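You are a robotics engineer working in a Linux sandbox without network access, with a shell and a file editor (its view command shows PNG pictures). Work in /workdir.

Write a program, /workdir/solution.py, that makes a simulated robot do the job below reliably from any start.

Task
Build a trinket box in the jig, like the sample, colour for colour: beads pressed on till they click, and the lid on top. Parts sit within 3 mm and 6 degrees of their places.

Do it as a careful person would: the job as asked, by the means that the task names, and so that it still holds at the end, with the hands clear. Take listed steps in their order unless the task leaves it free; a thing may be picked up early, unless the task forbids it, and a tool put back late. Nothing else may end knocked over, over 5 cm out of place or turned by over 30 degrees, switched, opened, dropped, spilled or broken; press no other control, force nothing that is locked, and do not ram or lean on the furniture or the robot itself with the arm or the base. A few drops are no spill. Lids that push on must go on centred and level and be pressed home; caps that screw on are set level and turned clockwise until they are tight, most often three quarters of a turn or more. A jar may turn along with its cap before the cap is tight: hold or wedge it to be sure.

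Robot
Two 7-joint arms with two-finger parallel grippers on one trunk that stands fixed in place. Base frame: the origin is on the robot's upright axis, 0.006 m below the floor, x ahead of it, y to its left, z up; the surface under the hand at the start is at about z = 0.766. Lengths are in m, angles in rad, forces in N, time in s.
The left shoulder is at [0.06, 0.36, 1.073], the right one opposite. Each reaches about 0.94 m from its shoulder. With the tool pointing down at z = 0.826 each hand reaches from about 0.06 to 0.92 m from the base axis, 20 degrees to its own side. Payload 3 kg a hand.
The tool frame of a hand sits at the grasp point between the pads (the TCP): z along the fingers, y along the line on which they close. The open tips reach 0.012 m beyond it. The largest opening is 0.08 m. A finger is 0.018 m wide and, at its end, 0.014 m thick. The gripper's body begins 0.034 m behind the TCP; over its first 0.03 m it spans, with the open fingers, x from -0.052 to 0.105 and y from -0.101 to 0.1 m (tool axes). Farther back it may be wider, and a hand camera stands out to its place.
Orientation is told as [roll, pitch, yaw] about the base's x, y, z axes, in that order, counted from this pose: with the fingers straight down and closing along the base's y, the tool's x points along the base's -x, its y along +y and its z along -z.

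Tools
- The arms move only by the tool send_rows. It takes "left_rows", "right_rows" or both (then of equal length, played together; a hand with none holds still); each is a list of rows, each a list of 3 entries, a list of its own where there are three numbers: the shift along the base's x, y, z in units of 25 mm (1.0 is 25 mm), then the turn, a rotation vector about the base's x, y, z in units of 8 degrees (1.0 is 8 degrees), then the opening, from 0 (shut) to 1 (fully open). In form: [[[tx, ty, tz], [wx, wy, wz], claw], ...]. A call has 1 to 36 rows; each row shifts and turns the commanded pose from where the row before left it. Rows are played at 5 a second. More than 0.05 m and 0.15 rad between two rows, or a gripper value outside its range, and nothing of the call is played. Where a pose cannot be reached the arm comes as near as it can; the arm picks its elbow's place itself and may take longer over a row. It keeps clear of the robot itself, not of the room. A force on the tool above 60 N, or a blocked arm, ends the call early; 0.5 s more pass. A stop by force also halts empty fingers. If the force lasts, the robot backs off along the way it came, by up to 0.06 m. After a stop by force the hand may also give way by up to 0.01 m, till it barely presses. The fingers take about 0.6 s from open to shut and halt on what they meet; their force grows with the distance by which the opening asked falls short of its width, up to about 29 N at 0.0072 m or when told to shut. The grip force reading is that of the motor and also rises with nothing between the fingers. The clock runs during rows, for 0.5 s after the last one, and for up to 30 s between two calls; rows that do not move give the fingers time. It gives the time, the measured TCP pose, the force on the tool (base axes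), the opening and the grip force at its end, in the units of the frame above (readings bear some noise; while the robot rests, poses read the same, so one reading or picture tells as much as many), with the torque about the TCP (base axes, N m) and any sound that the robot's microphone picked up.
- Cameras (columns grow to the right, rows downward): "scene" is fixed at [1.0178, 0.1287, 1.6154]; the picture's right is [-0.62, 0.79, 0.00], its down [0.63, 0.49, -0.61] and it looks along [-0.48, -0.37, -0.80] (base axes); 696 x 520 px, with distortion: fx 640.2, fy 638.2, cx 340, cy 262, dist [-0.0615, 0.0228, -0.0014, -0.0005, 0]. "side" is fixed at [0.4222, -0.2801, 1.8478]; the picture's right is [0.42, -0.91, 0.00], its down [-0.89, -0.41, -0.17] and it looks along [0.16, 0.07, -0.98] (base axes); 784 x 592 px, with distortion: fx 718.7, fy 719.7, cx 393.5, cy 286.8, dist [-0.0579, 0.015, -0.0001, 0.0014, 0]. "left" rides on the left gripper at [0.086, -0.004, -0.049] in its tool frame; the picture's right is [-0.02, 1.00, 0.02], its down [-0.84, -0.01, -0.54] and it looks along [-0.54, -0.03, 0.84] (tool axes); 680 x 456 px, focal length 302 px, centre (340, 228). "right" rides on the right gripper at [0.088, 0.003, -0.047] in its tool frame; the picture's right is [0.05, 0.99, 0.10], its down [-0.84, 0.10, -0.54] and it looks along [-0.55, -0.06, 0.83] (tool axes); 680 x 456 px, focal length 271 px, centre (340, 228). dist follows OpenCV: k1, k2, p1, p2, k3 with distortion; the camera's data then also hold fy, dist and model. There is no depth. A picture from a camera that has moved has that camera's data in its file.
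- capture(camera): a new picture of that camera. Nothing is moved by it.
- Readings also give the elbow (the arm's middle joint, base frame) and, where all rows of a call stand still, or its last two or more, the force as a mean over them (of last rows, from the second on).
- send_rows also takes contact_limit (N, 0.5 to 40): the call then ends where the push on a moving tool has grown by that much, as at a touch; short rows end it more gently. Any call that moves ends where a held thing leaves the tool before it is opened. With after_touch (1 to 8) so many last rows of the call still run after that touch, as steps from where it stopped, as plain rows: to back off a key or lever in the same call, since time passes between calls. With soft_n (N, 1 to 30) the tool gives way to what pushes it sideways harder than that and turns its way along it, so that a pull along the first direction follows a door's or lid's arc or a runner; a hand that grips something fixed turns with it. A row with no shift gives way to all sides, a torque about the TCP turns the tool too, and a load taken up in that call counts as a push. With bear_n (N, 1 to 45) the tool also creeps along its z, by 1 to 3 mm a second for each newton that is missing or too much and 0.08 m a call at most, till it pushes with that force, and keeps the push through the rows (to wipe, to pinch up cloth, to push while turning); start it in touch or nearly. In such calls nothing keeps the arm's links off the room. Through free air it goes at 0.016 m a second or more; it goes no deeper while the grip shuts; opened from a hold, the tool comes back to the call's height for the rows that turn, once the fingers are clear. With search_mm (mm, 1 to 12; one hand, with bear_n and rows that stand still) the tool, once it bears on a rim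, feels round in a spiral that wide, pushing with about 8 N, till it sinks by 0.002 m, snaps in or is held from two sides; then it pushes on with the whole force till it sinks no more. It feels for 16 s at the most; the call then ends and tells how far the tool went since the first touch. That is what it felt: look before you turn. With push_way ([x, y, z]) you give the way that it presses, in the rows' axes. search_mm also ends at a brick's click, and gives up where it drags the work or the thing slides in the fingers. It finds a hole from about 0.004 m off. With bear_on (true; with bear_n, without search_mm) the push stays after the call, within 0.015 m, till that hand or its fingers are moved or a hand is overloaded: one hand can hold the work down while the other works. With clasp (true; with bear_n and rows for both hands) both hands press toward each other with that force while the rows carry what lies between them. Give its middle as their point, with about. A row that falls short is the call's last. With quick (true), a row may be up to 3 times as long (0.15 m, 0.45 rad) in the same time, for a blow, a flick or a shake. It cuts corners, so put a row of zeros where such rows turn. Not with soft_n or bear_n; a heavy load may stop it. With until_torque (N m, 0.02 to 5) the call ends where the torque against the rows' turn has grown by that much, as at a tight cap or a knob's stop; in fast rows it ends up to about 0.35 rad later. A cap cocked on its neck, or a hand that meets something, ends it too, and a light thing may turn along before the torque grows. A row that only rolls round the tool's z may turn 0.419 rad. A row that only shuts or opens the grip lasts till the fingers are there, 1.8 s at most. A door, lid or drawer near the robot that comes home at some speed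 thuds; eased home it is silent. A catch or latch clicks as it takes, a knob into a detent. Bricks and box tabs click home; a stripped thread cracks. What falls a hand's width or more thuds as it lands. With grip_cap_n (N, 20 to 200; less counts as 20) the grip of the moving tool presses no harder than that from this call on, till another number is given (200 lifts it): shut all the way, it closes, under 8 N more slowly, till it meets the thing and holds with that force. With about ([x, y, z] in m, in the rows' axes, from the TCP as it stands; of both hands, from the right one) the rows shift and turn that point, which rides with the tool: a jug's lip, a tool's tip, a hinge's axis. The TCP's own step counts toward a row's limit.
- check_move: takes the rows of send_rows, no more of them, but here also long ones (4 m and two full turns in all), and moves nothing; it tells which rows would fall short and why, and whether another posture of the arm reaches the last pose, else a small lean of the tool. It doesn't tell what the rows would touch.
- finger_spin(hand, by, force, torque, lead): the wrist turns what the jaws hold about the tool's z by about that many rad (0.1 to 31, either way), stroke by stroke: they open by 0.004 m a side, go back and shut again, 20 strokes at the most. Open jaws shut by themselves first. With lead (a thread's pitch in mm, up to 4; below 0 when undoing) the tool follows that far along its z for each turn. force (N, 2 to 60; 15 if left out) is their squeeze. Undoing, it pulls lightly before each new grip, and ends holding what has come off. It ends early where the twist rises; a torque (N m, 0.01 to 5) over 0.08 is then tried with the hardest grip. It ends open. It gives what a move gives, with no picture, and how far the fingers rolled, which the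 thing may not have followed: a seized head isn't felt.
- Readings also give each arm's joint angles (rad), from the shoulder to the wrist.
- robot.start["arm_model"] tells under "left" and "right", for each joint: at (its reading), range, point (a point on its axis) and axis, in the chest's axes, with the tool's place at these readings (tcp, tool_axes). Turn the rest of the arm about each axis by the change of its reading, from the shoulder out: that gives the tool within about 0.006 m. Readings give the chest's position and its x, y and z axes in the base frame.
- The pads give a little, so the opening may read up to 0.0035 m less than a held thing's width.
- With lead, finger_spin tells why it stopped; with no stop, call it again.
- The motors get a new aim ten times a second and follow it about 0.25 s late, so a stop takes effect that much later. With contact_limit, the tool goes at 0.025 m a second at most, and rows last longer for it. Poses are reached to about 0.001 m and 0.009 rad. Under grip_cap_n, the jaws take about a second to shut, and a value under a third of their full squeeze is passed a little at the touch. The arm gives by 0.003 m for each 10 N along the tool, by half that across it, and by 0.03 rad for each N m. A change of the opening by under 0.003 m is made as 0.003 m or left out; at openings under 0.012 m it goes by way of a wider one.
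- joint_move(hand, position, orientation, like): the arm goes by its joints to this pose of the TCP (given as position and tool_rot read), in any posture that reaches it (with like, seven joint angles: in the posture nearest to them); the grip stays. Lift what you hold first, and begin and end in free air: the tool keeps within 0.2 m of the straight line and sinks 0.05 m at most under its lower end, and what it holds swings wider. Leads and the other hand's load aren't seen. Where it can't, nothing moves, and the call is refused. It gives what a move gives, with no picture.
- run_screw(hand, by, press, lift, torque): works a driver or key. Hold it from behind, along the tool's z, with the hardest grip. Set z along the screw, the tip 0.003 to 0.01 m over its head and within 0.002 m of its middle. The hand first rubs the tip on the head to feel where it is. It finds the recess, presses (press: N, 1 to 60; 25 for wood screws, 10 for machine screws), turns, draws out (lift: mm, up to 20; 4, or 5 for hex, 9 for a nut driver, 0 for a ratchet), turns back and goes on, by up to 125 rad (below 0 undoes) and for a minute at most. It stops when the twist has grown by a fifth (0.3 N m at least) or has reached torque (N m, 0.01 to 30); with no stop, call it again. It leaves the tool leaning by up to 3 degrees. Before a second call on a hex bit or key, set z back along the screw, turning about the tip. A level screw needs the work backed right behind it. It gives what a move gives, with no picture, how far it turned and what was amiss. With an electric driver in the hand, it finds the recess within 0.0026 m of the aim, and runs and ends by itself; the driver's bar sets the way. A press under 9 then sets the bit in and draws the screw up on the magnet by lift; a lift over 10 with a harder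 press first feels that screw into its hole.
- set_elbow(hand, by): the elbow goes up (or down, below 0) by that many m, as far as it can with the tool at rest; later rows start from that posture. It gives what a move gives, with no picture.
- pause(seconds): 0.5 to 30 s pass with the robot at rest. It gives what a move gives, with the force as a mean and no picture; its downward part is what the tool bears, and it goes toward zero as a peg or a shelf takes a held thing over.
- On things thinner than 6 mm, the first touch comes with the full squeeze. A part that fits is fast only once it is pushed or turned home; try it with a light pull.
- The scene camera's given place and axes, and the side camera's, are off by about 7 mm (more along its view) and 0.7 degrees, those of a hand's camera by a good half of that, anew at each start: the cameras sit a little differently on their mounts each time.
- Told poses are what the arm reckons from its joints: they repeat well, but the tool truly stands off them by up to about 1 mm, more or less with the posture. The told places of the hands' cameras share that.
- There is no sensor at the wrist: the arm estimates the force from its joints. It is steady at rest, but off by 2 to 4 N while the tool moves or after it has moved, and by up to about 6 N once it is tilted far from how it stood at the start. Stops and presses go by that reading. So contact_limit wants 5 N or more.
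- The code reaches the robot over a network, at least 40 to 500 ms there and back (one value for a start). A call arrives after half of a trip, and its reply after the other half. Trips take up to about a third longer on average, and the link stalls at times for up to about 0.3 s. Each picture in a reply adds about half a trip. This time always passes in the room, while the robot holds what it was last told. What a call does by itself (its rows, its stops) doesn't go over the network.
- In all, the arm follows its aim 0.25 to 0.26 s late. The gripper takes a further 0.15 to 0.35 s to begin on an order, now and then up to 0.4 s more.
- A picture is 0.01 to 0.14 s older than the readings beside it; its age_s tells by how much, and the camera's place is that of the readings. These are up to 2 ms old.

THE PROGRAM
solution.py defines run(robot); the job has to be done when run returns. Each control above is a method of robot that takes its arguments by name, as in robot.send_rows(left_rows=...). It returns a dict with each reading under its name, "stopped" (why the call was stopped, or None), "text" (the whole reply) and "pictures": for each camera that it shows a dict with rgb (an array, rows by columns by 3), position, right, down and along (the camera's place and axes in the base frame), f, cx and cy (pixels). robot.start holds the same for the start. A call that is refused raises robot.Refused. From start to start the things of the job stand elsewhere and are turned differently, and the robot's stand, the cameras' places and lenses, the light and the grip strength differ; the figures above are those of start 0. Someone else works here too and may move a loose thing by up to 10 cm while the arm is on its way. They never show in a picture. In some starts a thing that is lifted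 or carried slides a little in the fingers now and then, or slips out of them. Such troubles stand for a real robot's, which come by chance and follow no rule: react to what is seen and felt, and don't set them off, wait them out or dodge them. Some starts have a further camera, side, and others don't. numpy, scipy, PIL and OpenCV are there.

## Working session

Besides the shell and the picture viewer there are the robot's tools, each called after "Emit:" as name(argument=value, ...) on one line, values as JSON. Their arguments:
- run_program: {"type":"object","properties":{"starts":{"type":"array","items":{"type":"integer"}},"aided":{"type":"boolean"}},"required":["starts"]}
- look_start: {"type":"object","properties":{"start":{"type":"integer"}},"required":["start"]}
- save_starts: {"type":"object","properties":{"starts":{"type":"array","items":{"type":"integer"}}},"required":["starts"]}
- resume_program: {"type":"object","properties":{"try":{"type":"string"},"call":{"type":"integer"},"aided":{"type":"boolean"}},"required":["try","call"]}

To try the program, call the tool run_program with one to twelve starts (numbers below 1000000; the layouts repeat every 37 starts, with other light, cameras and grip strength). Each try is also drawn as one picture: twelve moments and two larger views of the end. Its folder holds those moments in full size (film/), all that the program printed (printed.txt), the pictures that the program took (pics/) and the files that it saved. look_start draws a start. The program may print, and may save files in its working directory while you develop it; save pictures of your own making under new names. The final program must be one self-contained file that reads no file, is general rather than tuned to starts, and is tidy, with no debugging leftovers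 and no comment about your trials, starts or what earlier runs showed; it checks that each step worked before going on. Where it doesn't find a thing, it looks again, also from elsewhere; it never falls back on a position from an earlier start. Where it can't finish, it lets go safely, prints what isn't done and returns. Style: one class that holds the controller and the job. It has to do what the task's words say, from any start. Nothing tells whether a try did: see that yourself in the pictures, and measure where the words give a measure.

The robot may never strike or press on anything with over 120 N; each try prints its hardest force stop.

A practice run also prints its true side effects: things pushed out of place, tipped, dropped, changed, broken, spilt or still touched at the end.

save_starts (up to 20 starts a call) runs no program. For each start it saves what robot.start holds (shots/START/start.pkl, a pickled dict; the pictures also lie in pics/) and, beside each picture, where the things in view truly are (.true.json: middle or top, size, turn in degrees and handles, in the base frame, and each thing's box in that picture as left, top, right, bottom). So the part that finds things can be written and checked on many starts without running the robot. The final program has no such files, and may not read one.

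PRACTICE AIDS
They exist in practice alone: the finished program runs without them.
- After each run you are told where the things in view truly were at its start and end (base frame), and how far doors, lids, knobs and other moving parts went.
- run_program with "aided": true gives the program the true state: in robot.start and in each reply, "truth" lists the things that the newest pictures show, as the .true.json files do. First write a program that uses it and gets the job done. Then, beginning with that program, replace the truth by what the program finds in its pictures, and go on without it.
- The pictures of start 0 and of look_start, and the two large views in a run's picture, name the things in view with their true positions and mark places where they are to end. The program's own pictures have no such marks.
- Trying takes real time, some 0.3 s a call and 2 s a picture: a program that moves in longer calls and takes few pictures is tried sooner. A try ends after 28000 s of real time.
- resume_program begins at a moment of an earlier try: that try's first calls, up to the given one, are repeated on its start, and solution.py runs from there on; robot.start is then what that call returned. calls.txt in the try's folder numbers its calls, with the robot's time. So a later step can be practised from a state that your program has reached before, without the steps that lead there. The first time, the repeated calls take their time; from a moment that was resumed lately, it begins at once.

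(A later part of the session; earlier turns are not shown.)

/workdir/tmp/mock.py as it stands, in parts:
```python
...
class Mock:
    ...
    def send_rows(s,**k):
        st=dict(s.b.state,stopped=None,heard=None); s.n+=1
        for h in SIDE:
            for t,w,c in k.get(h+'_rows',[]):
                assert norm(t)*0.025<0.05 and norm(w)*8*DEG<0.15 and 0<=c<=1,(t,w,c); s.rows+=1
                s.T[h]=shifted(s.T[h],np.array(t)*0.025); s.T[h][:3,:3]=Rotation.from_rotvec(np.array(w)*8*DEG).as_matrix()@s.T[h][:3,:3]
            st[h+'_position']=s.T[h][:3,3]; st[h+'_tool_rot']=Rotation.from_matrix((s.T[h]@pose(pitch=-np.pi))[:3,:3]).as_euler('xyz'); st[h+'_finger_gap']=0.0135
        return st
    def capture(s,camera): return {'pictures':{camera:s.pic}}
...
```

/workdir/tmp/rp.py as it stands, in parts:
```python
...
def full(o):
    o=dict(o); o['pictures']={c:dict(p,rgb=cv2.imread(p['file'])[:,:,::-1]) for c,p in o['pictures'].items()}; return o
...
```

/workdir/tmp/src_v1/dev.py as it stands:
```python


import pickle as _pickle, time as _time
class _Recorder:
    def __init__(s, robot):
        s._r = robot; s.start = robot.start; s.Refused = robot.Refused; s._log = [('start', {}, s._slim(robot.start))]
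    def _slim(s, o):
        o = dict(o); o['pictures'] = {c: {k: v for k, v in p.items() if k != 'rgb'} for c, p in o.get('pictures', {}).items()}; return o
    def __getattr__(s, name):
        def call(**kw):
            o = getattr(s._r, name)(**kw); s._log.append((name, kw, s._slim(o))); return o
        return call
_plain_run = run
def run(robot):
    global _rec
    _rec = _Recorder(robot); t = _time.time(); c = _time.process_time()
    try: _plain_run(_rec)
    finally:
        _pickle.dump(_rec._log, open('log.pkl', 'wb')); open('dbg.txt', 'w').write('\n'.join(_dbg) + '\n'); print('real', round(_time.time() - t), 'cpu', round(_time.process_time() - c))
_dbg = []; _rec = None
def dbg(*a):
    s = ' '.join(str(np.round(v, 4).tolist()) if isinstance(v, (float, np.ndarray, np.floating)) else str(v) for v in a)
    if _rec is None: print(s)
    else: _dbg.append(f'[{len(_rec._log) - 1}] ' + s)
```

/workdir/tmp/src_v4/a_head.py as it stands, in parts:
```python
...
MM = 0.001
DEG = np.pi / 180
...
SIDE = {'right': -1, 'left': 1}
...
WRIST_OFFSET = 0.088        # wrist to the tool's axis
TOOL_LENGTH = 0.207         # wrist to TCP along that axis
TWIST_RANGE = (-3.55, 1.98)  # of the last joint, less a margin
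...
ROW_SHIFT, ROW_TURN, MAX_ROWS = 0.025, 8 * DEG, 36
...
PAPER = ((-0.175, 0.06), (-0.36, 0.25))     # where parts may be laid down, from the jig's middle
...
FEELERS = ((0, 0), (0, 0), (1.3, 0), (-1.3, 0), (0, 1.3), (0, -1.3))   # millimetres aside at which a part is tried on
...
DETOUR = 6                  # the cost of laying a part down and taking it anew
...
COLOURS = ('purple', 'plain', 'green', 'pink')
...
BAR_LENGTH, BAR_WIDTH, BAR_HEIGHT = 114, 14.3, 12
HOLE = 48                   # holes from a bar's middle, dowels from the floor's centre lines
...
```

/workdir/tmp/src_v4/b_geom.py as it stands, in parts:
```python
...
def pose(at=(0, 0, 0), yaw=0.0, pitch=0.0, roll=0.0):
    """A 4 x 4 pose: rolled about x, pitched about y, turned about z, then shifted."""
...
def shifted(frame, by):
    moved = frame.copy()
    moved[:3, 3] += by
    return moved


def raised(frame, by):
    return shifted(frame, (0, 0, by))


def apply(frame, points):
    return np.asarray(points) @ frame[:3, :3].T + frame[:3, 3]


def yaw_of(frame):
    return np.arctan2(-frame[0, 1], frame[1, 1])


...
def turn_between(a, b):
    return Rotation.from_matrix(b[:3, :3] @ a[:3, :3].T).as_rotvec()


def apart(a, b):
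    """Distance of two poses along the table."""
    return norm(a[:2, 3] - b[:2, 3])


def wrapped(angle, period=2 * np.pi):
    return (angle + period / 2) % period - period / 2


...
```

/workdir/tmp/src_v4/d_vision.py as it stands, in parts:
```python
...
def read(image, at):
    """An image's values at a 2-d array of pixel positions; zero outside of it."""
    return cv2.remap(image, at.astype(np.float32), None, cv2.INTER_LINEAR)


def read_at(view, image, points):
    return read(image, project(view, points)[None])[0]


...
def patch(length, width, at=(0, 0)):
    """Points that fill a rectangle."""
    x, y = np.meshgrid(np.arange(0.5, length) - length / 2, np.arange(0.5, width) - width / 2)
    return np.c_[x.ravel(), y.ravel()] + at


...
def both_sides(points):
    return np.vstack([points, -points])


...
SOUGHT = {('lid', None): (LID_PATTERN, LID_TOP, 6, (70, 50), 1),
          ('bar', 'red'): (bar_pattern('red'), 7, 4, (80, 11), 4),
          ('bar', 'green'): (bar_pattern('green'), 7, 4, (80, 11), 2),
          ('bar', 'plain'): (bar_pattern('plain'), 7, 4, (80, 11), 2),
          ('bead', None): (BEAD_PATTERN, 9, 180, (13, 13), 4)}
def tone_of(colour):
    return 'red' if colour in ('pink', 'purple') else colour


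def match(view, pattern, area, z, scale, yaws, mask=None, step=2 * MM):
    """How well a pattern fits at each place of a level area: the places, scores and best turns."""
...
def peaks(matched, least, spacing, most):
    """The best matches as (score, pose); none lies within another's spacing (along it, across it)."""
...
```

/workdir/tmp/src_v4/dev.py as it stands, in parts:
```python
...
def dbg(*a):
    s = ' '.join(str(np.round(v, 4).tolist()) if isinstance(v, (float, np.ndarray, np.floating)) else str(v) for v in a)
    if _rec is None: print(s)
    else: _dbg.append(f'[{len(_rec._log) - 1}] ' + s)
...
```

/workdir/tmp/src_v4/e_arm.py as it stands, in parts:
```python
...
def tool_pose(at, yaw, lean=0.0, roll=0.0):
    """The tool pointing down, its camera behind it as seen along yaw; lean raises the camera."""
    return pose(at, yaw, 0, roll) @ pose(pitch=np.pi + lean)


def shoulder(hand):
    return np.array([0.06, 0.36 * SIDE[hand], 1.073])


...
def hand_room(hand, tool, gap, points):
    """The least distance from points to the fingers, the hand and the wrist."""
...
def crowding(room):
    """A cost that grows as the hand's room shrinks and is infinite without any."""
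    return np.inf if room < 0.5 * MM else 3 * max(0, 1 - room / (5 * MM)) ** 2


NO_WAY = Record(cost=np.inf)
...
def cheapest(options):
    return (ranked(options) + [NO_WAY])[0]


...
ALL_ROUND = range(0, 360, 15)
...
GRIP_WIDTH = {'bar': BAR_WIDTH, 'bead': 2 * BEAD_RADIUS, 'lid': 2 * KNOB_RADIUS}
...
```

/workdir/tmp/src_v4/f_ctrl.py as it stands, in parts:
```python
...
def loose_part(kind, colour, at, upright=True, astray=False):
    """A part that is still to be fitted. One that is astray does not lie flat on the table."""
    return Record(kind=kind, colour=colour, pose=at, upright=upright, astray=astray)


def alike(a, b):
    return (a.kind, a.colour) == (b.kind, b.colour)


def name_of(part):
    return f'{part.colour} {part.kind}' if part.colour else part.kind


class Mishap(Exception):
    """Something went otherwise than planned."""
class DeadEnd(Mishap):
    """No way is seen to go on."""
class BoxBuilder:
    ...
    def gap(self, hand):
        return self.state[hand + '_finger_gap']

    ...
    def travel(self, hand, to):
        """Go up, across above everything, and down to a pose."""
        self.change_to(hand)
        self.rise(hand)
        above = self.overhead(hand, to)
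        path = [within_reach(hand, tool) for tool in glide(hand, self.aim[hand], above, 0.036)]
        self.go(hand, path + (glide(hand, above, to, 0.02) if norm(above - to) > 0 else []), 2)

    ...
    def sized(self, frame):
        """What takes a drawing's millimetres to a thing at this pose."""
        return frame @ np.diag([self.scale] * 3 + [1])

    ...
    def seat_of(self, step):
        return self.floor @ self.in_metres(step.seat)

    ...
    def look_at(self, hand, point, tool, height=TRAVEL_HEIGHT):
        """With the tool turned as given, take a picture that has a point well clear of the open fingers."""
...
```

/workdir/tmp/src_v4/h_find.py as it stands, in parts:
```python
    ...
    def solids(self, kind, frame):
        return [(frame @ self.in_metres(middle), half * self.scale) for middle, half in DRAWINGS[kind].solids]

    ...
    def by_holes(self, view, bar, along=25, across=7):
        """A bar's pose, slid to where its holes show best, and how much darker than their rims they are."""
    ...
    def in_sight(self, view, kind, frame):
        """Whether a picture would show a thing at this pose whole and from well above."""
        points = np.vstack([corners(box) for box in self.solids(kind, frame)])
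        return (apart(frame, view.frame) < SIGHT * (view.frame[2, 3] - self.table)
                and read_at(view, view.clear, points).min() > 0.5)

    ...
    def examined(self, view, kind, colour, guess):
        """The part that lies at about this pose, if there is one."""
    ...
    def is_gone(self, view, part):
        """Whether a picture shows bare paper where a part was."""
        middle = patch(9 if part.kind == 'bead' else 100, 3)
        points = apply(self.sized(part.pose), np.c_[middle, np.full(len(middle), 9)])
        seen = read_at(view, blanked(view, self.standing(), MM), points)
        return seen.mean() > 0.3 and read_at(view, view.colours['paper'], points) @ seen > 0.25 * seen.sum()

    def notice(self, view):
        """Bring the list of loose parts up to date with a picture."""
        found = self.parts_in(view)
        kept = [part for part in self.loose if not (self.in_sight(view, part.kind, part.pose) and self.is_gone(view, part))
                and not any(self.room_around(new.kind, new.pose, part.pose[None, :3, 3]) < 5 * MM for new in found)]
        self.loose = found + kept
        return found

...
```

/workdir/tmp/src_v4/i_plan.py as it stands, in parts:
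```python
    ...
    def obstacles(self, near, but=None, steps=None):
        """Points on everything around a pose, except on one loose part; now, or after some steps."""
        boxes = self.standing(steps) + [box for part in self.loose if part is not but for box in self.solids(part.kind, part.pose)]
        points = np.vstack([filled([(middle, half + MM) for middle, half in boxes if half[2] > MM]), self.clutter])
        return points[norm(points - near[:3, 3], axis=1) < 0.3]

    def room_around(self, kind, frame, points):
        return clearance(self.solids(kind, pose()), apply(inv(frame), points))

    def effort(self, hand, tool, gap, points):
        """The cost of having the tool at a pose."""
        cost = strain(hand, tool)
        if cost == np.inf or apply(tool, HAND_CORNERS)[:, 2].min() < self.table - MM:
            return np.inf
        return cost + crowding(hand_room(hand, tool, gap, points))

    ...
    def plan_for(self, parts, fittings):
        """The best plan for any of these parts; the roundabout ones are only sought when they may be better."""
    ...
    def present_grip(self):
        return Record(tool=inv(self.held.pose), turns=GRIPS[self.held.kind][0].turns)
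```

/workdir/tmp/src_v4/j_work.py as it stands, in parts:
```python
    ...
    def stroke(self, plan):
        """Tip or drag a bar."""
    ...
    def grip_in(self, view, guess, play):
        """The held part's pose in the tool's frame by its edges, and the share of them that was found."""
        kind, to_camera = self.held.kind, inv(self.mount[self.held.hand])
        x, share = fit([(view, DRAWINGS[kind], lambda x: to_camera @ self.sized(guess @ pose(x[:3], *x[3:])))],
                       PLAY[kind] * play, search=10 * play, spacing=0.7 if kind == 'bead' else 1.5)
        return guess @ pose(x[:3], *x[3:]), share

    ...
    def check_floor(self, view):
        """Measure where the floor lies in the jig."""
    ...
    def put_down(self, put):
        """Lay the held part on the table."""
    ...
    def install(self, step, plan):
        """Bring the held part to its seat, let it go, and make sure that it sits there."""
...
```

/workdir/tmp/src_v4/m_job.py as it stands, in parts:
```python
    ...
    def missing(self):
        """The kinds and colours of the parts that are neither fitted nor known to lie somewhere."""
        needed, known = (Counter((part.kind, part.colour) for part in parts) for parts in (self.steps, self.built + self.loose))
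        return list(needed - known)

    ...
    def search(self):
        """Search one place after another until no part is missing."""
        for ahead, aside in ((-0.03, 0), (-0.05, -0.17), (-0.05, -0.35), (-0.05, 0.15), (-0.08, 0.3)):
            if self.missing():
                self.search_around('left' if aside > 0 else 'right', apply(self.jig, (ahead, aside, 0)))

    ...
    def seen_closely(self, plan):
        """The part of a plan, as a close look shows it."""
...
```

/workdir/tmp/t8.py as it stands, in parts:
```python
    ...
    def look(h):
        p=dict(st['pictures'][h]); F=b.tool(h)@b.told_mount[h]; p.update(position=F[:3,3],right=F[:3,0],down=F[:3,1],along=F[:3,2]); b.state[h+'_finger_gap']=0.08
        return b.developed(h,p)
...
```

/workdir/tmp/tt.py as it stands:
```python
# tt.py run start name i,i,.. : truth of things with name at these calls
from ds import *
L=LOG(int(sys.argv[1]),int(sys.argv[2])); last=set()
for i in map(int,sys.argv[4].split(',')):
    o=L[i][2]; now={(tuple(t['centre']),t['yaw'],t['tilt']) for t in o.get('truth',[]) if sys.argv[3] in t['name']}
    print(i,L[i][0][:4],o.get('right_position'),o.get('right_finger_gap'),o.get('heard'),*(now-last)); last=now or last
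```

View /workdir/tmp/m.png

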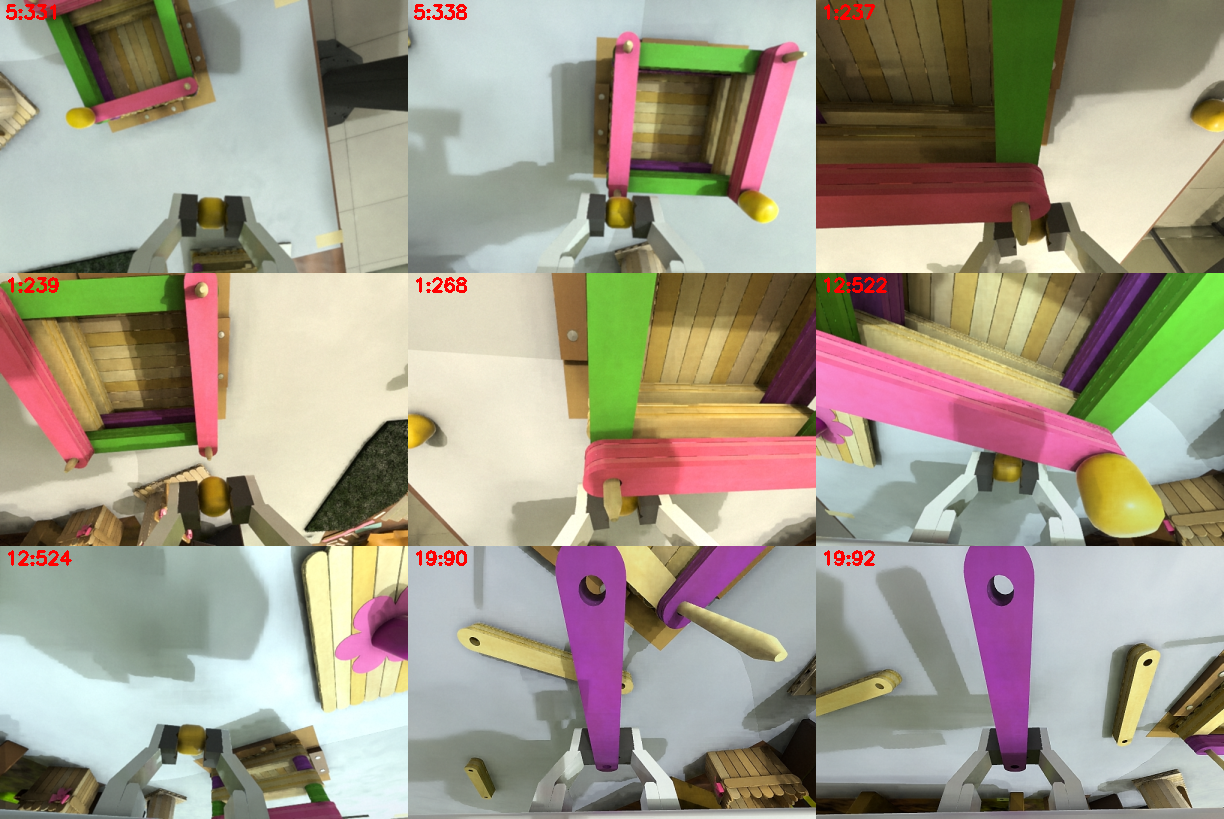

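```bash
cd /workdir && cat > tmp/ed.py <<'E'
# ed.py < patch ; blocks: "@@ file" old "==>" new | "@@ file def name" new (empty = delete)
import sys,re,glob
txt=sys.stdin.read(); open('/workdir/tmp/last.patch','w').write(txt)
for blk in re.split(r'^@@ ',txt,flags=re.M)[1:]:
    head,body=blk.split('\n',1); h=head.split(); p=glob.glob('/workdir/src/'+h[0]+'*')[0]; s=open(p).read()
    if len(h)==3:
        L=s.split('\n'); I=[i for i,l in enumerate(L) if re.match(r' *def '+h[2]+r'\(',l)]
        if len(I)!=1: print('FAILED',head,I); continue
        i=I[0]; ind=len(L[i])-len(L[i].lstrip()); j=i+1
        while j<len(L) and (not L[j].strip() or len(L[j])-len(L[j].lstrip())>ind): j+=1
        while not L[j-1].strip(): j-=1
        if body.strip(): L[i:j]=body.strip('\n').split('\n')
        else: del L[i-1-(ind==0):j]
        s='\n'.join(L)
    else:
        a,b=(body[:-1]+'\n').split('\n==>\n') if '\n==>\n' in body else (None,None); b=b[:-1] if b else b
        if s.count(a)!=1: print('FAILED',head,s.count(a),a[:80]); continue
        s=s.replace(a,b) if b else s.replace(a+'\n','')
    open(p,'w').write(s)
E
python3 tmp/ed.py <<'E'
@@ a_
ARM_LENGTH = 0.7185 
==>
UPPER_ARM, FOREARM = 0.3266, 0.3928
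ARM_LENGTH = 0.7185 
@@ a_
FULL_GAP = 0.08
==>
REST_POSTURE = [0, -0.6, 0, 2.75, 0, 1.0, 0]
FULL_GAP = 0.08
@@ e_ def posture
def posture(hand, tool):
    """How far the arm is from being stretched, how much its wrist is bent, and the angle of its last joint."""
    x, y, z = apply(inv(tool), shoulder(hand)) + (0, 0, TOOL_LENGTH)
    out = np.hypot(x, y) - WRIST_OFFSET
    span, middle = np.hypot(out, z), np.mean(TWIST_RANGE)
    bend = np.arctan2(out, -z) - np.arccos(min(1, (FOREARM ** 2 + span ** 2 - UPPER_ARM ** 2) / (2 * FOREARM * span))) - 12 * DEG
    return ARM_LENGTH - span, bend, middle + wrapped(SIDE[hand] * np.arctan2(y, x) - middle)
@@ e_ def strain
def strain(hand, tool):
    """A cost that grows near the arm's limits and is infinite beyond them."""
    slack, bend, twist = posture(hand, tool)
    margins = np.array([slack / 0.012, (bend - 0.1) / 0.4, min(twist - TWIST_RANGE[0], TWIST_RANGE[1] - twist) / 0.3])
    return np.inf if margins.min() < 0 else np.maximum(0, 1 - margins) ** 2 @ (3, 8, 2)
@@ e_ def grip
def grip(cost, lean, tip_height, offset=0, yaw=0, turns=(0, 180), laid=None):
    """The tool's pose in a part's frame, the fingertips so many millimetres over the part's underside.

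    The part's turns make no difference to it. A part that is to be laid down otherwise than it was
    taken has the grip for that in laid.
    """
    height = tip_height + 12 * np.cos(lean * DEG) + 9 * abs(np.sin(lean * DEG))
    tool = tool_pose((offset * MM, 0, height * MM), yaw * DEG, lean * DEG)
    return Record(cost=cost, tool=tool, turns=turns, laid=laid, name=(lean, tip_height, offset, yaw))
@@ e_
GRIPS = {'bar': [grip(0.05 * abs(lean) + 0.05 * abs(offset - 8), lean, 2, offset, firm=lean >= 0 and 0 < offset < 35)
                 for lean, offset in product((0, 10, 20, 30, 38, 45, -15, -30), (8, 19, 30, 42, -10, -30))],
         'bead': [grip(0.1 * abs(lean), lean, 2, turns=ALL_ROUND, firm=lean >= 0) for lean in (0, 8, 16, 24, 32, 40, -15)],
==>
GRIPS = {'bar': [grip(0.05 * lean + 0.05 * (offset - 8), lean, 2, offset)
                 for lean, offset in product((0, 10, 20, 30, 38, 45), (8, 19, 30))],
         'bead': [grip(0.1 * lean, lean, 2, turns=ALL_ROUND) for lean in (0, 8, 16, 24, 32, 40)],
@@ e_
RIGHTING_GRIPS = [grip(0, 45, 2, 2, turns=(0,), laid=grip(0, -22, 1.5, turns=ALL_ROUND)),      # stand a bead up
                  grip(0, -22, 2, -3, turns=(180,), laid=grip(0, 45, 1.5, turns=ALL_ROUND))]
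==>
# These only serve to move a part out of a tight place.
MAKESHIFT_GRIPS = {'bar': [grip(0.5 + 0.05 * abs(lean) + 0.05 * abs(offset - 8) + 0.4 * tip, lean, tip, offset)
                           for lean, offset, tip in product((0, 20, 40, -15, -30), (8, 30, 45, -10, -30, -45), (2, 7.5))],
                   'bead': [grip(0.5 + 0.05 * abs(lean) + 0.4 * abs(offset) + 0.4 * tip, lean, tip, offset, turns=ALL_ROUND)
                            for lean, offset, tip in product((0, 20, 40, -15), (0, -5), (2, 7))],
                   'lid': [grip(3, -15, 16, yaw=yaw) for yaw in range(0, 180, 30)]}
LYING_BEAD_GRIPS = ([grip(0, 45, 2, 2, turns=(0,), laid=grip(0, -22, 1.5, turns=ALL_ROUND)),      # these two stand it up
                     grip(0, -22, 2, -3, turns=(180,), laid=grip(0, 45, 1.5, turns=ALL_ROUND))]
                    + [grip(cost * DETOUR + 0.05 * abs(lean) + 0.4 * abs(offset) + 0.4 * tip, lean, tip, offset, turns=turns)
                       for cost, turns in ((2, range(0, 360, 90)), (3, ALL_ROUND))
                       for lean, offset, tip in product((0, 20, 40, -15), (0, -5), (2, 7))])
@@ e_
SKEWS = {'bar': (0, -15, 15, -30, 30), 'bead': (0,), 'lid': (0,)}           # that closing fingers set right
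==>
# Yaws and rolls of the hand against a part that the closing fingers set right.
SKEWS = {'bar': [(0, 0), (-15, 0), (15, 0), (0, -20), (0, 20), (-30, 0), (30, 0)],
         'bead': [(0, 0), (0, -20), (0, 20)], 'lid': [(0, 0)]}
@@ f_
        self.clutter = np.zeros((0, 3))
==>
        self.clutter = np.zeros((0, 3))
        self.blocked = []           # poses at which the tool met something unforeseen
@@ f_ def park
    def winding(self, hand):
        """How far the upper arm is rolled out of its usual posture."""
        return abs(self.state[hand + '_joint angles'][2])

    def park(self, hand):
        """Bring an arm back to its side of the robot and to its usual posture."""
        place = tool_pose((0.38, 0.42 * SIDE[hand], self.table + 0.27), 0)
        self.travel(hand, place)
        if self.winding(hand) > 0.4:
            self.command(self.robot.joint_move, hand=hand, position=place[:3, 3].tolist(), orientation=[0, 0, 0], like=REST_POSTURE)
            dbg('unwound', self.state['stopped'], self.state[hand + '_joint angles'])
            self.aim[hand] = self.tool(hand)
        self.working = None
@@ f_
            try:
                self.state = self.robot.send_rows(**{hand + '_rows': rows[first:first + MAX_ROWS]}, **options)
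            except self.robot.Refused as refusal:
                self.state = dict(self.state, stopped=str(refusal))
            self.clicked |= any(sound in str(self.state.get('heard')) for sound in ('snap', 'click'))
==>
            self.command(self.robot.send_rows, **{hand + '_rows': rows[first:first + MAX_ROWS]}, **options)
@@ f_
    def follow(self
==>
    def command(self, control, **arguments):
        """Call one of the robot's controls and take its readings; a refusal counts as a stop."""
        try:
            self.state = control(**arguments)
        except self.robot.Refused as refusal:
            self.state = dict(self.state, stopped=str(refusal))
        self.clicked |= any(sound in str(self.state.get('heard')) for sound in ('snap', 'click'))

    def follow(self
@@ f_
        self.claw[hand] = 1.0
        tool = raised(tool, self.table + height
==>
        self.claw[hand] = 1.0
        if self.winding(hand) > 1.2:
            self.park(hand)
        tool = raised(tool, self.table + height
@@ h_
else (lying, better + 0.1, False)
==>
else (lying, better, False)
@@ h_
if share < 0.66 or not
==>
if share < (0.7 if kind == 'bead' else 0.66) or not
@@ h_
peaks(matched, 0.5, np.multiply(room, MM), most + 3):
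==>
peaks(matched, 0.62 if kind == 'bead' else 0.5, np.multiply(room, MM), most + 3):
@@ h_
                    found += filter(None, [self.examined(view, kind, colour, guess)])
        return found
==>
                    part = self.examined(view, kind, colour, guess)
                    if part and not self.is_among(part, found):
                        found.append(part)
        return found

    def is_among(self, part, others):
        """Whether a part's middle lies in one of the others."""
        return any(self.room_around(other.kind, other.pose, part.pose[None, :3, 3]) < 5 * MM for other in others)
@@ h_
        kept = [part for part in self.loose if not (self.in_sight(view, part.kind, part.pose) and self.is_gone(view, part))
                and not any(self.room_around(new.kind, new.pose, part.pose[None, :3, 3]) < 5 * MM for new in found)]
        self.loose = found + kept
==>
        self.loose = found + [part for part in self.loose if not self.is_among(part, found)
                              and not (self.in_sight(view, part.kind, part.pose) and self.is_gone(view, part))]
@@ h_ def survey
    def survey(self, hand, asides=(0.0, 0.16, 0.31)):
        """Pictures of a hand's side of the table."""
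        points = [apply(self.jig, (-0.085, SIDE[hand] * aside, 0)) for aside in asides]
        return [self.look_at(hand, point, tool_pose(point, yaw_of(self.jig), 12 * DEG), 0.23) for point in points]
@@ h_
            ranked = sorted((votes[range(len(order)), order].sum(), order) for order in permutations(range(len(COLOURS))))
==>
            *_, (second, _), (first, order) = sorted((votes[range(len(order)), order].sum(), order)
                                                     for order in permutations(range(len(COLOURS))))
@@ h_
ranked[-1][0] - ranked[-2][0] > 1.3:
                return [COLOURS[index] for index in ranked[-1][1]]
==>
first - second > 1.3:
                return [COLOURS[index] for index in order]
@@ m_
        self.search()
        dbg(order,
==>
        for view in views:
            self.notice(view)
        self.search()
        dbg(order,
@@ i_
        return cost + crowding(hand_room(hand, tool, gap, points))
==>
        cost += 4 * sum(apart(tool, other) < 0.01 and norm(turn_between(tool, other)) < 12 * DEG for other in self.blocked)
        return cost + crowding(hand_room(hand, tool, gap, points))
@@ i_ def hold
    def hold(self, part, hand, grip, points, skews=((0, 0),)):
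        """The best way for a hand to have this grip on a loose part: the tool's pose and the opening."""
        best, spot = NO_WAY, grip.tool[:3, 3]
        for (yaw, roll), turn in product(np.radians(skews), np.radians(grip.turns)):
            tool = part.pose @ pose(yaw=turn) @ pose(spot, yaw, 0, roll) @ shifted(grip.tool, -spot)
            skewness = 0.2 * (abs(yaw) + abs(roll)) / DEG
            least = strain(hand, tool) + skewness
            if least >= best.cost or yaw and self.room_around(part.kind, tool @ inv(grip.tool), points) < 2 * MM:
                continue
            width = (GRIP_WIDTH[part.kind] * self.scale + 0.02 * abs(np.sin(yaw)) + 0.012 * abs(np.sin(roll))) / np.cos(yaw)
            for spare, tightness in ((0.014, 0), (0.008, 0.5), (0.004, 2)):
                if least + tightness < best.cost:
                    cost = tightness + skewness + self.effort(hand, tool, width + spare, points)
                    best = cheapest([best, Record(cost=cost, tool=tool, opening=width + spare, part=tool @ inv(grip.tool))])
        return best
@@ i_
                    cost += crowding(hand_room(hand, tool, opening, points))
==>
                    cost += self.effort(hand, tool, opening, points) - strain(hand, tool)
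@@ i_
for grip in GRIPS[step.kind] if grip.firm]
==>
for grip in GRIPS[step.kind]]
@@ i_ def takings
    def takings(self, part, points, most=8):
        """The best few hands and grips with which a part can be taken up."""
        grips = LYING_BEAD_GRIPS if part.kind == 'bead' and not part.upright else GRIPS[part.kind] + MAKESHIFT_GRIPS[part.kind]
        best = []
        for grip, hand in product(ranked(grips), SIDE):
            if len(best) < most or grip.cost < best[-1].cost:
                take = self.hold(part, hand, grip, points, SKEWS[part.kind])
                best = ranked(best + [Record(cost=grip.cost + take.cost, hand=hand, grip=grip, take=take)])[:most]
        return best
@@ i_ def stroke_plan
    def fingertips_on(self, part, spot, yaw, lean):
        """The tool's pose with the lower edge of its shut fingertips at a spot on a part."""
        return part.pose @ tool_pose(np.multiply(spot, self.scale), yaw * DEG, lean * DEG) @ pose((0.009, 0, -0.012))

    def stroke_plan(self, part, points, strokes):
        """The best of some strokes, each given by its own cost, the tool's poses and where it shifts the part."""
        best, points = NO_WAY, points[points[:, 2] > self.table + 8 * MM]
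        for (cost, path, shift), hand in product(strokes, SIDE):
            for tool in path:
                cost += self.effort(hand, tool, 0, points) if cost < best.cost else 0
            best = cheapest([best, Record(cost=cost, action='stroke', part=part, hand=hand, path=path[1:], shift=shift,
                                          take=Record(tool=path[0], opening=0))])
        return best
@@ i_ def tipping_plan
    def tipping_plan(self, part, points):
        """The best plan that tips a bar from its edge onto its face: the fingertips press on its top and draw it over."""
        strokes = []
        for side in (-1, 1):
            across = side * part.pose[:3, 1]
            if self.room_around(part.kind, shifted(part.pose, 0.013 * across), points) > 2 * MM:
                for lean, offset in product((12, 25), (0, -25, 25)):
                    start = self.fingertips_on(part, (offset, 2.5 * side, BAR_WIDTH), -90 * side, lean)
                    path = [shifted(raised(start, up * MM), on * MM * across) for on, up in ((0, 0), (0, -4), (15, -7), (26, 4))]
                    strokes.append((0.05 * lean + 0.05 * abs(offset), path, 0.012 * across))
        return self.stroke_plan(part, points, strokes)
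@@ i_
part.pose @ tool_pose(np.multiply(spot, self.scale), yaw * DEG, lean * DEG) @ pose((0.009, 0, -0.012))
                path
==>
self.fingertips_on(part, spot, yaw, lean)
                path
@@ i_
self.stroke_plan(part, points[points[:, 2] > self.table + 8 * MM], 0.0, strokes(option))
==>
self.stroke_plan(part, points, strokes(option))
@@ i_
            if min(rooms) < min(rooms[0] - MM, 0.011) or apply(inv(self.jig), axis + shift)[:, 0].min() < PAPER[0][0]:
==>
            before, after = (apply(inv(self.jig), axis + by)[:, 0] for by in (0, shift))
            if min(rooms) < min(rooms[0] - MM, 0.011) or after.min() < PAPER[0][0] or after.max() > max(before.max(), 0.085):
@@ i_
for part, points in cases if part.kind == 'bar']
        return ranked(plans)
==>
for part, points in cases if self.can_slide(part)]
        return ranked(plans)

    def can_slide(self, part):
        """Whether a part is a bar that lies on the table, and not in or on the box."""
        axis = apply(inv(self.floor) @ self.sized(part.pose), at_height(patch(2 * HOLE, 1), 0))
        return part.kind == 'bar' and axis[:, 2].max() < 4 * MM and abs(axis[:, :2]).max(1).min() > 0.06
@@ i_
            best = cheapest([best, self.hold(loose_part(held.kind, held.colour, place), held.hand, self.present_grip(), near)])
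==>
            hovering = loose_part(held.kind, held.colour, raised(place, 0.01))
            best = cheapest([best, self.hold(hovering, held.hand, self.present_grip(), near + (0, 0, 0.01))])
@@ i_
lay the {held.kind} down')
        return best
==>
lay the {held.kind} down')
        return Record(part=raised(best.part, -0.01), opening=best.opening)
@@ j_
            raise Mishap(f'something
==>
            self.blocked.append(tool)
            raise Mishap(f'something
@@ j_
            raise Mishap(f'the {step.kind} would not go on')
==>
            self.blocked.append(self.tool(hand))
            raise Mishap(f'the {step.kind} would not go on')
@@ j_
            if share > 0.62 and apart(at, seat) < 2.6 * MM:
                return True
        return False
==>
            if share > (0.55 if step.kind == 'bead' else 0.66) and apart(at, seat) < 2.6 * MM and self.has_colour(view, step, seat):
                return True
        return False

    def has_colour(self, view, part, at):
        """Whether a picture shows a part's main colour at this pose."""
        ((colour, points, _), *_), height, *_ = SOUGHT[part.kind, tone_of(part.colour)]
        return read_at(view, view.colours[colour], apply(self.sized(at), at_height(points, height))).mean() > 0.6
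@@ j_
< self.gap(hand) - GRIP_WIDTH[part.kind] * self.scale < MM:
==>
< self.gap(hand) - GRIP_WIDTH[part.kind] * self.scale < (1 if plan.action == 'fit' else 5) * MM:
@@ j_ def check_grip
    def check_grip(self, view, unsure=False):
        """Measure how the held part sits between the fingers; what it hides is then left out of the picture."""
        held = self.held
        if self.gap(held.hand) < 5 * MM:
            raise Mishap(f'the {held.kind} slipped out')
        at, share = self.grip_in(view, held.pose, 1)
        if unsure or share < 0.7:
            guesses = [(held.pose, 3)]
            if held.kind == 'bar':
                guesses.append((inv(view.tool) @ self.by_holes(view, view.tool @ at, 20, 1)[0], 1))
            if share < 0.55:
                guesses += [(pose((0, 0, out * MM), pitch=pitch * DEG) @ held.pose, 2)
                            for out, pitch in product((0, -5, 5), (0, -8, 8, -16, 16))]
            other, better = max((self.grip_in(view, *guess) for guess in guesses), key=lambda result: result[1])
            if better > share + 0.04:
                at, share = other, better
        change = inv(held.pose) @ at
        dbg('in hand', round(share, 2), (change[:3, 3] * 1000).round(2), (Rotation.from_matrix(change[:3, :3]).as_rotvec() / DEG).round(2))
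        if share > 0.6:
            held.pose = at
        view.in_front += [(middle, half + 2 * MM) for middle, half in self.solids(held.kind, inv(self.mount[held.hand]) @ held.pose)]
        return share > 0.6
@@ d_
def bar_pattern(
==>
def at_height(points, z):
    return np.c_[points, np.full(len(points), z)]


def bar_pattern(
@@ h_
np.c_[both_sides(patch(100, 1, (0, 17))), np.full(200, 7)]
==>
at_height(both_sides(patch(100, 1, (0, 17))), 7)
@@ h_
np.c_[patch(70, 1), np.full(70, BAR_HEIGHT)]
==>
at_height(patch(70, 1), BAR_HEIGHT)
@@ h_
        middle = patch(9 if part.kind == 'bead' else 100, 3)
        points = apply(self.sized(part.pose), np.c_[middle, np.full(len(middle), 9)])
==>
        points = apply(self.sized(part.pose), at_height(patch(9 if part.kind == 'bead' else 100, 3), 9))
@@ h_
np.c_[patch(64, 1, (0, side * BAR_WIDTH / 2)), np.full(64, BAR_HEIGHT / 2)]
==>
at_height(patch(64, 1, (0, side * BAR_WIDTH / 2)), BAR_HEIGHT / 2)
E
./build.sh src/dev.py; grep -E "plan|MISHAP|gap" runs/011_start5/dbg.txt | tail -8 | cut -c1-140; cd tmp; python3 tt.py 11 5 bead 324,329,331,338,352 | cut -c1-330; cat slips.py | head -20
```

```text
[297] plan bead None 9 bead right (20, 2.5, 0, 0) 0.0 [0.5109, 0.0902] direct False
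[300] plan bead None 9 bead right (20, 2.5, 0, 0) 0.0 [0.5105, 0.0898] direct False
[305] gap 0.0158 tool err [0.5535, 0.7856, 0.7204]
[308] MISHAP the right arm was stopped: stopped in row 9 (right hand): the held thing left the tool; the commanded pose is now the measured 
[321] plan bead None 9 bead right (20, 2.5, 0, 0) 0.0 [0.6279, -0.027] direct False
[324] plan bead None 9 bead right (20, 2.5, 0, 0) 0.0 [0.6271, -0.0285] direct False
[329] gap 0.0158 tool err [0.6982, 0.3172, -0.3831]
[375] MISHAP the bead would not go on
324 capt None None None ((0.128, -0.1, 0.054), -173.0, 90) ((0.628, -0.028, 0.768), 97.0, 90) ((0.508, -0.298, 0.768), -47.0, 0) ((0.722, -0.098, 0.833), 119.0, 0)
329 send [0.6278, -0.0282, 0.7765] 0.0158 None ((0.628, -0.026, 0.768), 76.0, 90)
331 capt None None None ((0.628, -0.026, 0.886), 76.0, 90)
338 capt None None None ((0.732, -0.19, 0.842), 6.0, 90) ((0.723, -0.098, 0.833), 119.0, 0)
352 capt None None None ((0.722, -0.098, 0.833), 120.0, 0) ((0.734, -0.191, 0.842), 6.0, 90)
from ds import *
run=int(sys.argv[1])
for s in map(int,sys.argv[2:]):
    L=LOG(run,s)
    for i,(n,k,o) in enumerate(L):
        if o.get('stopped') and 'left the tool' in o['stopped']:
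            h='right' if 'right_rows' in k else 'left'; r=o[h+'_tool_rot']; T=pose(o[h+'_position'],r[2],r[1],r[0])@pose(pitch=np.pi)
            before={(t['name'],tuple(t['centre'])) for l in L[:i] for t in l[2].get('truth',[])}
            now=[t for t in o.get('truth',[]) if not any(b[0]==t['name'] and norm(np.subtract(b[1],t['centre']))<0.003 for b in before)]
            print(s,i,h,'tcp',T[:3,3].round(3).tolist(),'x',T[:3,0],'z',T[:3,2],o.get('heard'),[(t['name'][:8],t['centre'],t['yaw'],t['tilt']) for t in now])
```

```bash
cd /workdir && python3 tmp/ed.py <<'E'
@@ j_
            if share < 0.55:
                guesses += [(pose((0, 0, out * MM), pitch=pitch * DEG) @ held.pose, 2)
                            for out, pitch in product((0, -5, 5), (0, -8, 8, -16, 16))]
==>
                guesses += [(pose((0, 0, out * MM), pitch=pitch * DEG) @ held.pose, 2)
                            for out, pitch in product((0, -5, 5), (0, -8, 8, -16, 16)) if share < 0.55]
@@ j_ def check_both
    def check_both(self):
        """Measure the held part and the floor in one picture. True if the part looks as it should."""
        view = self.look(self.held.hand)
        measured = self.check_grip(view)
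        self.check_floor(view)
        return measured
@@ j_
        self.check_both()
        for aside in FEELERS:
==>
        if not self.check_both():
            raise Mishap(f'the {step.kind} sits badly in the fingers')
        for aside in FEELERS:
@@ m_ def work_on
    def next_plan(self, step):
        """The plan for the next thing that a step needs, checked by a close look; None if that shows a change."""
        fittings = self.fittings(step)
        parts = [part for part in self.loose if alike(part, step)]
        strays = [part for part in self.loose if part.astray]
        neighbours = [other for other in self.loose if not alike(other, step) and any(apart(other.pose, part.pose) < 0.08 for part in parts)]
        plans = self.plan_for(strays, []) or self.plan_for(parts, fittings) or self.plan_for(neighbours, [])
        if not plans:
            raise DeadEnd(f'no {name_of(step)} can be ' + ('taken' if parts else 'found'))
        plan = min(plans, key=lambda plan: plan.cost + 10 * apart(plan.part.pose, self.seat_of(step)))
        if plan.part.astray:
            return plan
        part = self.seen_closely(plan)
        return part and next(iter(self.plan_for([part], fittings if alike(part, step) else [])), None)

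    def work_on(self, step):
        """Do the next thing that a step needs. True when its part is in place."""
        if not any(alike(part, step) for part in self.loose):
            self.search()
        plan = self.next_plan(step)
        if plan is None:
            return False
        dbg('plan', len(self.built), name_of(plan.part), plan.action, plan.hand, plan.action != 'stroke' and plan.grip.name, round(plan.cost, 1), plan.part.pose[:2, 3], plan.part.upright, plan.part.astray, plan.action == 'fit' and plan.way.rolled)
        if plan.action == 'stroke':
            self.stroke(plan)
        elif plan.action == 'lay':
            self.take(plan)
            self.put_down(plan.put)
        else:
            self.take(plan)
            self.install(step, plan)
        return plan.action == 'fit'
@@ m_
if self.missing() and apart(place
==>
if apart(place
E
cat >> src/dev.py <<'E'
import builtins as _bi
_said = Counter()
def print(*a, **k):
    _said[a] += 1
    if _rec is None or _said[a] == 1 and (len(_said) < 7 or not a[0].startswith('With')): _bi.print(*[x[:70] if isinstance(x, str) and x.startswith('With') else x for x in a], **k)
E
sed -i 's/^def print(\*a, \*\*k):/def print(*a, **k):\n    if _rec is None: return _bi.print(*a, **k)/' src/dev.py
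./build.sh src/dev.py; cd tmp; cat t8.py allplan.sh; cat t17.py | head -30
```

```text
from mock import *
def world(s):
    b=BoxBuilder(Record(start=tr.load(s))); T=tr.things(s); x,y,a=tr.jig(s)
    bar=[t for t in T if 'bar' in t['name']][0]; b.table=bar['foot_top_z'][0]; b.scale=bar['size'][0]/114
    b.jig=b.floor=pose((x,y,b.table),wrapped(a*DEG,np.pi))
    b.sample=b.jig@pose((-0.012,0.347,0.005))
    for t in T:
        k=[k for k,w in(('bar','drilled'),('bead','bead'),('lid','knobbed')) if w in t['name']]
        if k: b.loose.append(loose_part(k[0],t['name'].split()[0] if k[0]=='bar' else None,pose((*t['centre'][:2],b.table),t['yaw']*DEG)))
        if 'sample' in t['name']: b.sample=pose((*t['centre'][:2],b.table+0.005),(t['yaw']+90)*DEG)@pose((0.019,0,0))
    b.clutter=filled([block((0.135,0.2),(-0.07,0.05),(0,0.085),b.jig),block((0.175,0.2),(-0.55,0.22),(0,0.085),b.jig)],0.012)
    b.steps=[Record(kind='bar',colour=c,seat=bar_seat(l,sd)) for l,c in enumerate(COLOURS) for sd in(-1,1)]+[Record(kind='bead',colour=None,seat=x) for x in BEAD_SEATS]+[Record(kind='lid',colour=None,seat=LID_SEAT)]
    return b
def cover(s):
    b=world(s); st=tr.load(s); b.robot=Mock(b,None); V=[]
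    def look(h):
        p=dict(st['pictures'][h]); F=b.tool(h)@b.told_mount[h]; p.update(position=F[:3,3],right=F[:3,0],down=F[:3,1],along=F[:3,2]); b.state[h+'_finger_gap']=0.08
        return b.developed(h,p)
    b.look=look; b.notice=lambda v:None
    for h in SIDE: V+=b.survey(h)
    n=[(sum(b.in_sight(v,p.kind,p.pose) for v in V),p) for p in b.loose]
    return [k for k,p in n],[(p.kind,(apply(inv(b.jig),p.pose[:3,3])[:2]*1000).round().tolist()) for k,p in n if k==0]
if __name__=='__main__':
  for s in map(int,sys.argv[1:]):
    b=world(s); t0=time.time(); out=[]
    for p in b.loose: p.astray=b.gets_walled_in(p)
    out.append(f'{time.time()-t0:.0f}s')
    for i,st in enumerate(b.steps):
        F=b.fittings(st); C=[p for p in b.loose if alike(p,st)]
        if not F: out.append(f'{i}:NOFIT')
        if F and C:
          for k in range(4):
            P=b.plan_for([p for p in b.loose if p.astray],[]) or b.plan_for(C,F)
            if not P: out.append(f'{i}:NONE'); break
            pl=min(P,key=lambda plan: plan.cost + 10 * apart(plan.part.pose, b.seat_of(st)))
            if pl.action=='fit':
                f=pl.way
                if f.slide>0.004 or pl.cost>3 or f.cost>2 or st.kind=='bead' and pl.grip.name[0]>8: out.append(f'{i}:{pl.hand[0]}{pl.grip.name[0]},{pl.grip.name[2]} c{pl.cost:.0f}/{f.cost:.0f}'+(f' s{f.slide*1000:.0f}' if f.slide else '')+(f' R{tilt_of(f.tilt)/DEG:.0f}' if f.rolled else ''))
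                b.forget(pl.part); break
            if pl.part.astray: out.append('early lay'); pl.part.astray=False
            if pl.action=='lay': out.append(f'{i}:lay {pl.hand[0]}{pl.grip.name[0]} c{pl.cost:.0f}'); pl.part.pose=pl.put.part
            else: out.append(f'{i}:drag c{pl.cost:.0f} {pl.hand[0]}{(pl.shift[:2]*1000).round().astype(int).tolist()}'); pl.part.pose=shifted(pl.part.pose,pl.shift)
        b.built.append(st)
    print(s,f'{time.time()-t0:.0f}s',cover(s)[1] or '',' | '.join(out),flush=True)
(python3 t8.py $(seq 0 2 24) > a.txt 2>&1 &  python3 t8.py $(seq 1 2 23) > b.txt 2>&1; wait); cat a.txt b.txt | sort -n | python3 -c "
import sys
for l in sys.stdin:
  P=[p.strip() for p in l.split('|') if any(w in p for w in('lay','drag','NO'))]
  if P: print(*l.split()[:3],*P,sep=' | ')"
from mock import *
C=caps(11,2); L=LOG(11,2)
for n in (0,3,7,8,11,12):
    i=[i for i in C if len(L[i][2]['snap']['built'])==n and L[i][2]['snap']['steps'] and not L[i][2]['snap']['held']][0]
    b,v=mocked(11,2,i); b.notice(v)
    S.dbg=lambda *a: print(*(a if a[0]=='plan' else a[:1]),end=' ')
    step=b.steps[len(b.built)]; t=time.time()
    b.seen_closely=lambda plan: plan.part
    try:
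        for _ in range(3): b.work_on(step)
    except Mishap as m: print('M',m)
    print('t',time.time()-t,b.robot.rows)
    if step.kind=='bead':
        try: b.press(step)
        except Mishap as m: print('M',m)
```

```bash
cd /workdir && python3 tmp/ed.py <<'E'
@@ i_
and not self.takings(part, points)
==>
and cheapest(self.takings(part, points, 1)).cost > DETOUR
E
./build.sh src/dev.py; cd tmp; time sh allplan.sh; grep -c . a.txt b.txt; cat a.txt b.txt | sort -n | cut -c1-260 | head -8
```

```text
0 | 10s | 1s | 3:drag c11 l[-114, 12]
3 | 4s | 0s | 1:lay r30 c14
4 | 5s | 1s | 1:lay r38 c11 | 2:lay l0 c8 | 3:lay l10 c11
5 | 9s | 3s | 1:drag c15 l[-47, 18]
6 | 6s | 2s | 5:drag c11 l[8, 24]
8 | 6s | 0s | 7:lay r10 c11
9 | 12s | 3s | 0:lay l0 c9 | 1:lay r30 c11 | 5:drag c10 l[-15, -20]
10 | 8s | 4s | 3:drag c10 l[-11, 22]
11 | 5s | 1s | early lay | 0:drag c27 r[-3, 25] | 1:lay l30 c12 | 5:lay r-15 c8 | 7:drag c10 r[-15, -20]
12 | 6s | 0s | 3:drag c14 l[-78, 17]
13 | 5s | 1s | 1:lay r-15 c8 | 3:lay r20 c12 | 7:drag c11 r[-41, -29]
15 | 8s | 2s | 3:lay r-15 c11
16 | 8s | 3s | 7:drag c11 l[-67, -44]
17 | 11s | 1s | 2:lay r-15 c10 | 3:drag c13 l[-114, -12] | 5:lay l0 c7 | 7:drag c10 r[-22, -12]
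18 | 16s | 6s | 1:drag c11 l[-80, -1] | 3:lay r0 c14
19 | 10s | 1s | 5:lay r-15 c15 | 7:lay l38 c13
20 | 8s | 1s | 5:lay l-15 c8 | 6:lay r0 c11 | 7:lay r20 c12
21 | 5s | 2s | 1:lay r-15 c10
23 | 7s | 0s | 5:drag c10 l[-19, -17]
24 | 5s | 1s | 7:lay l38 c11
a.txt:13
b.txt:12
0 10s  1s | 0:r10,30 c2/3 s27 | 1:r20,19 c3/2 s21 | 3:drag c11 l[-114, 12]
1 5s  3s | 0:r0,8 c0/3 s24
2 3s  1s | 0:r10,8 c1/3 s27 | 1:r10,30 c3/1 s12 | 5:r38,30 c4/0
3 4s  0s | 0:r10,8 c0/3 s27 | 1:lay r30 c14 | 1:r0,8 c0/1 s6
4 5s  1s | 0:r10,8 c0/28 s50 R8 | 1:lay r38 c11 | 2:lay l0 c8 | 3:lay l10 c11 | 4:r10,8 c0/26 s28 R8 | 5:r30,30 c4/0 | 8:r16,0 c0/0
5 9s  3s | 0:r0,8 c0/2 s24 | 1:drag c15 l[-47, 18] | 1:r10,19 c2/2 s15
6 6s  2s | 0:r20,8 c0/3 s30 | 1:r0,8 c0/1 s6 | 4:r20,8 c0/1 s6 | 5:drag c11 l[8, 24]
7 5s  3s | 0:r0,8 c0/3 s24
real	1m35.838s
user	3m2.140s
sys	0m1.491s
```

```bash
cd /workdir/tmp && cat > body_tip.py <<'E'
def body(b):
    def truth_near(p):
        T=b.robot.capture(camera='scene')['truth']; t=min((t for t in T if 'drilled' in t['name']),key=lambda t:norm(t['centre'][:2]-p.pose[:2,3])); return t
    P=sorted([p for p in b.loose if p.kind=='bar'],key=lambda p:b.tipping_plan(p,b.obstacles(p.pose,p)).cost)[:3]
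    for p in P:
      try:
        plan=b.tipping_plan(loose_part('bar',p.colour,raised(p.pose,-0.0022)),b.obstacles(p.pose,p))
        if plan is NO_WAY: continue
        d=plan.shift/norm(plan.shift)*0.0015; plan.take.tool=shifted(plan.take.tool,d); plan.path=[shifted(t,d) for t in plan.path]
        b.stroke(plan); t=truth_near(plan.part); out=[t['tilt']]
        p.pose=pose((*t['centre'][:2],b.table),yaw_of(p.pose))
        for k in range(2):
            v=b.look_at(plan.hand,p.pose[:3,3],tool_pose(p.pose[:3,3],yaw_of(plan.take.tool),18*DEG)); q=b.examined(v,'bar',tone_of(p.colour),p.pose); out.append(q and q.upright)
            if t['tilt'] in (0,180): break
            if q: p.pose=pose(p.pose[:3,3],yaw_of(q.pose))
            p.upright=False; plan=b.tipping_plan(p,b.obstacles(p.pose,p)); b.stroke(plan); t=truth_near(p); out+=[plan.hand,t['tilt'],round(norm(t['centre'][:2]-p.pose[:2,3])*1000)]
            p.pose=pose((*t['centre'][:2],b.table),yaw_of(p.pose))
        _bi.print(out)
      except Mishap as m: _bi.print(m)
    b.winding=lambda h:1; b.park(b.working); _bi.print(b.state['stopped'],b.state['left_joint angles'],b.state['right_joint angles'],b.state['text'][:100])
E
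python3 mkexp.py body_tip.py
```

```text
(no output)
```

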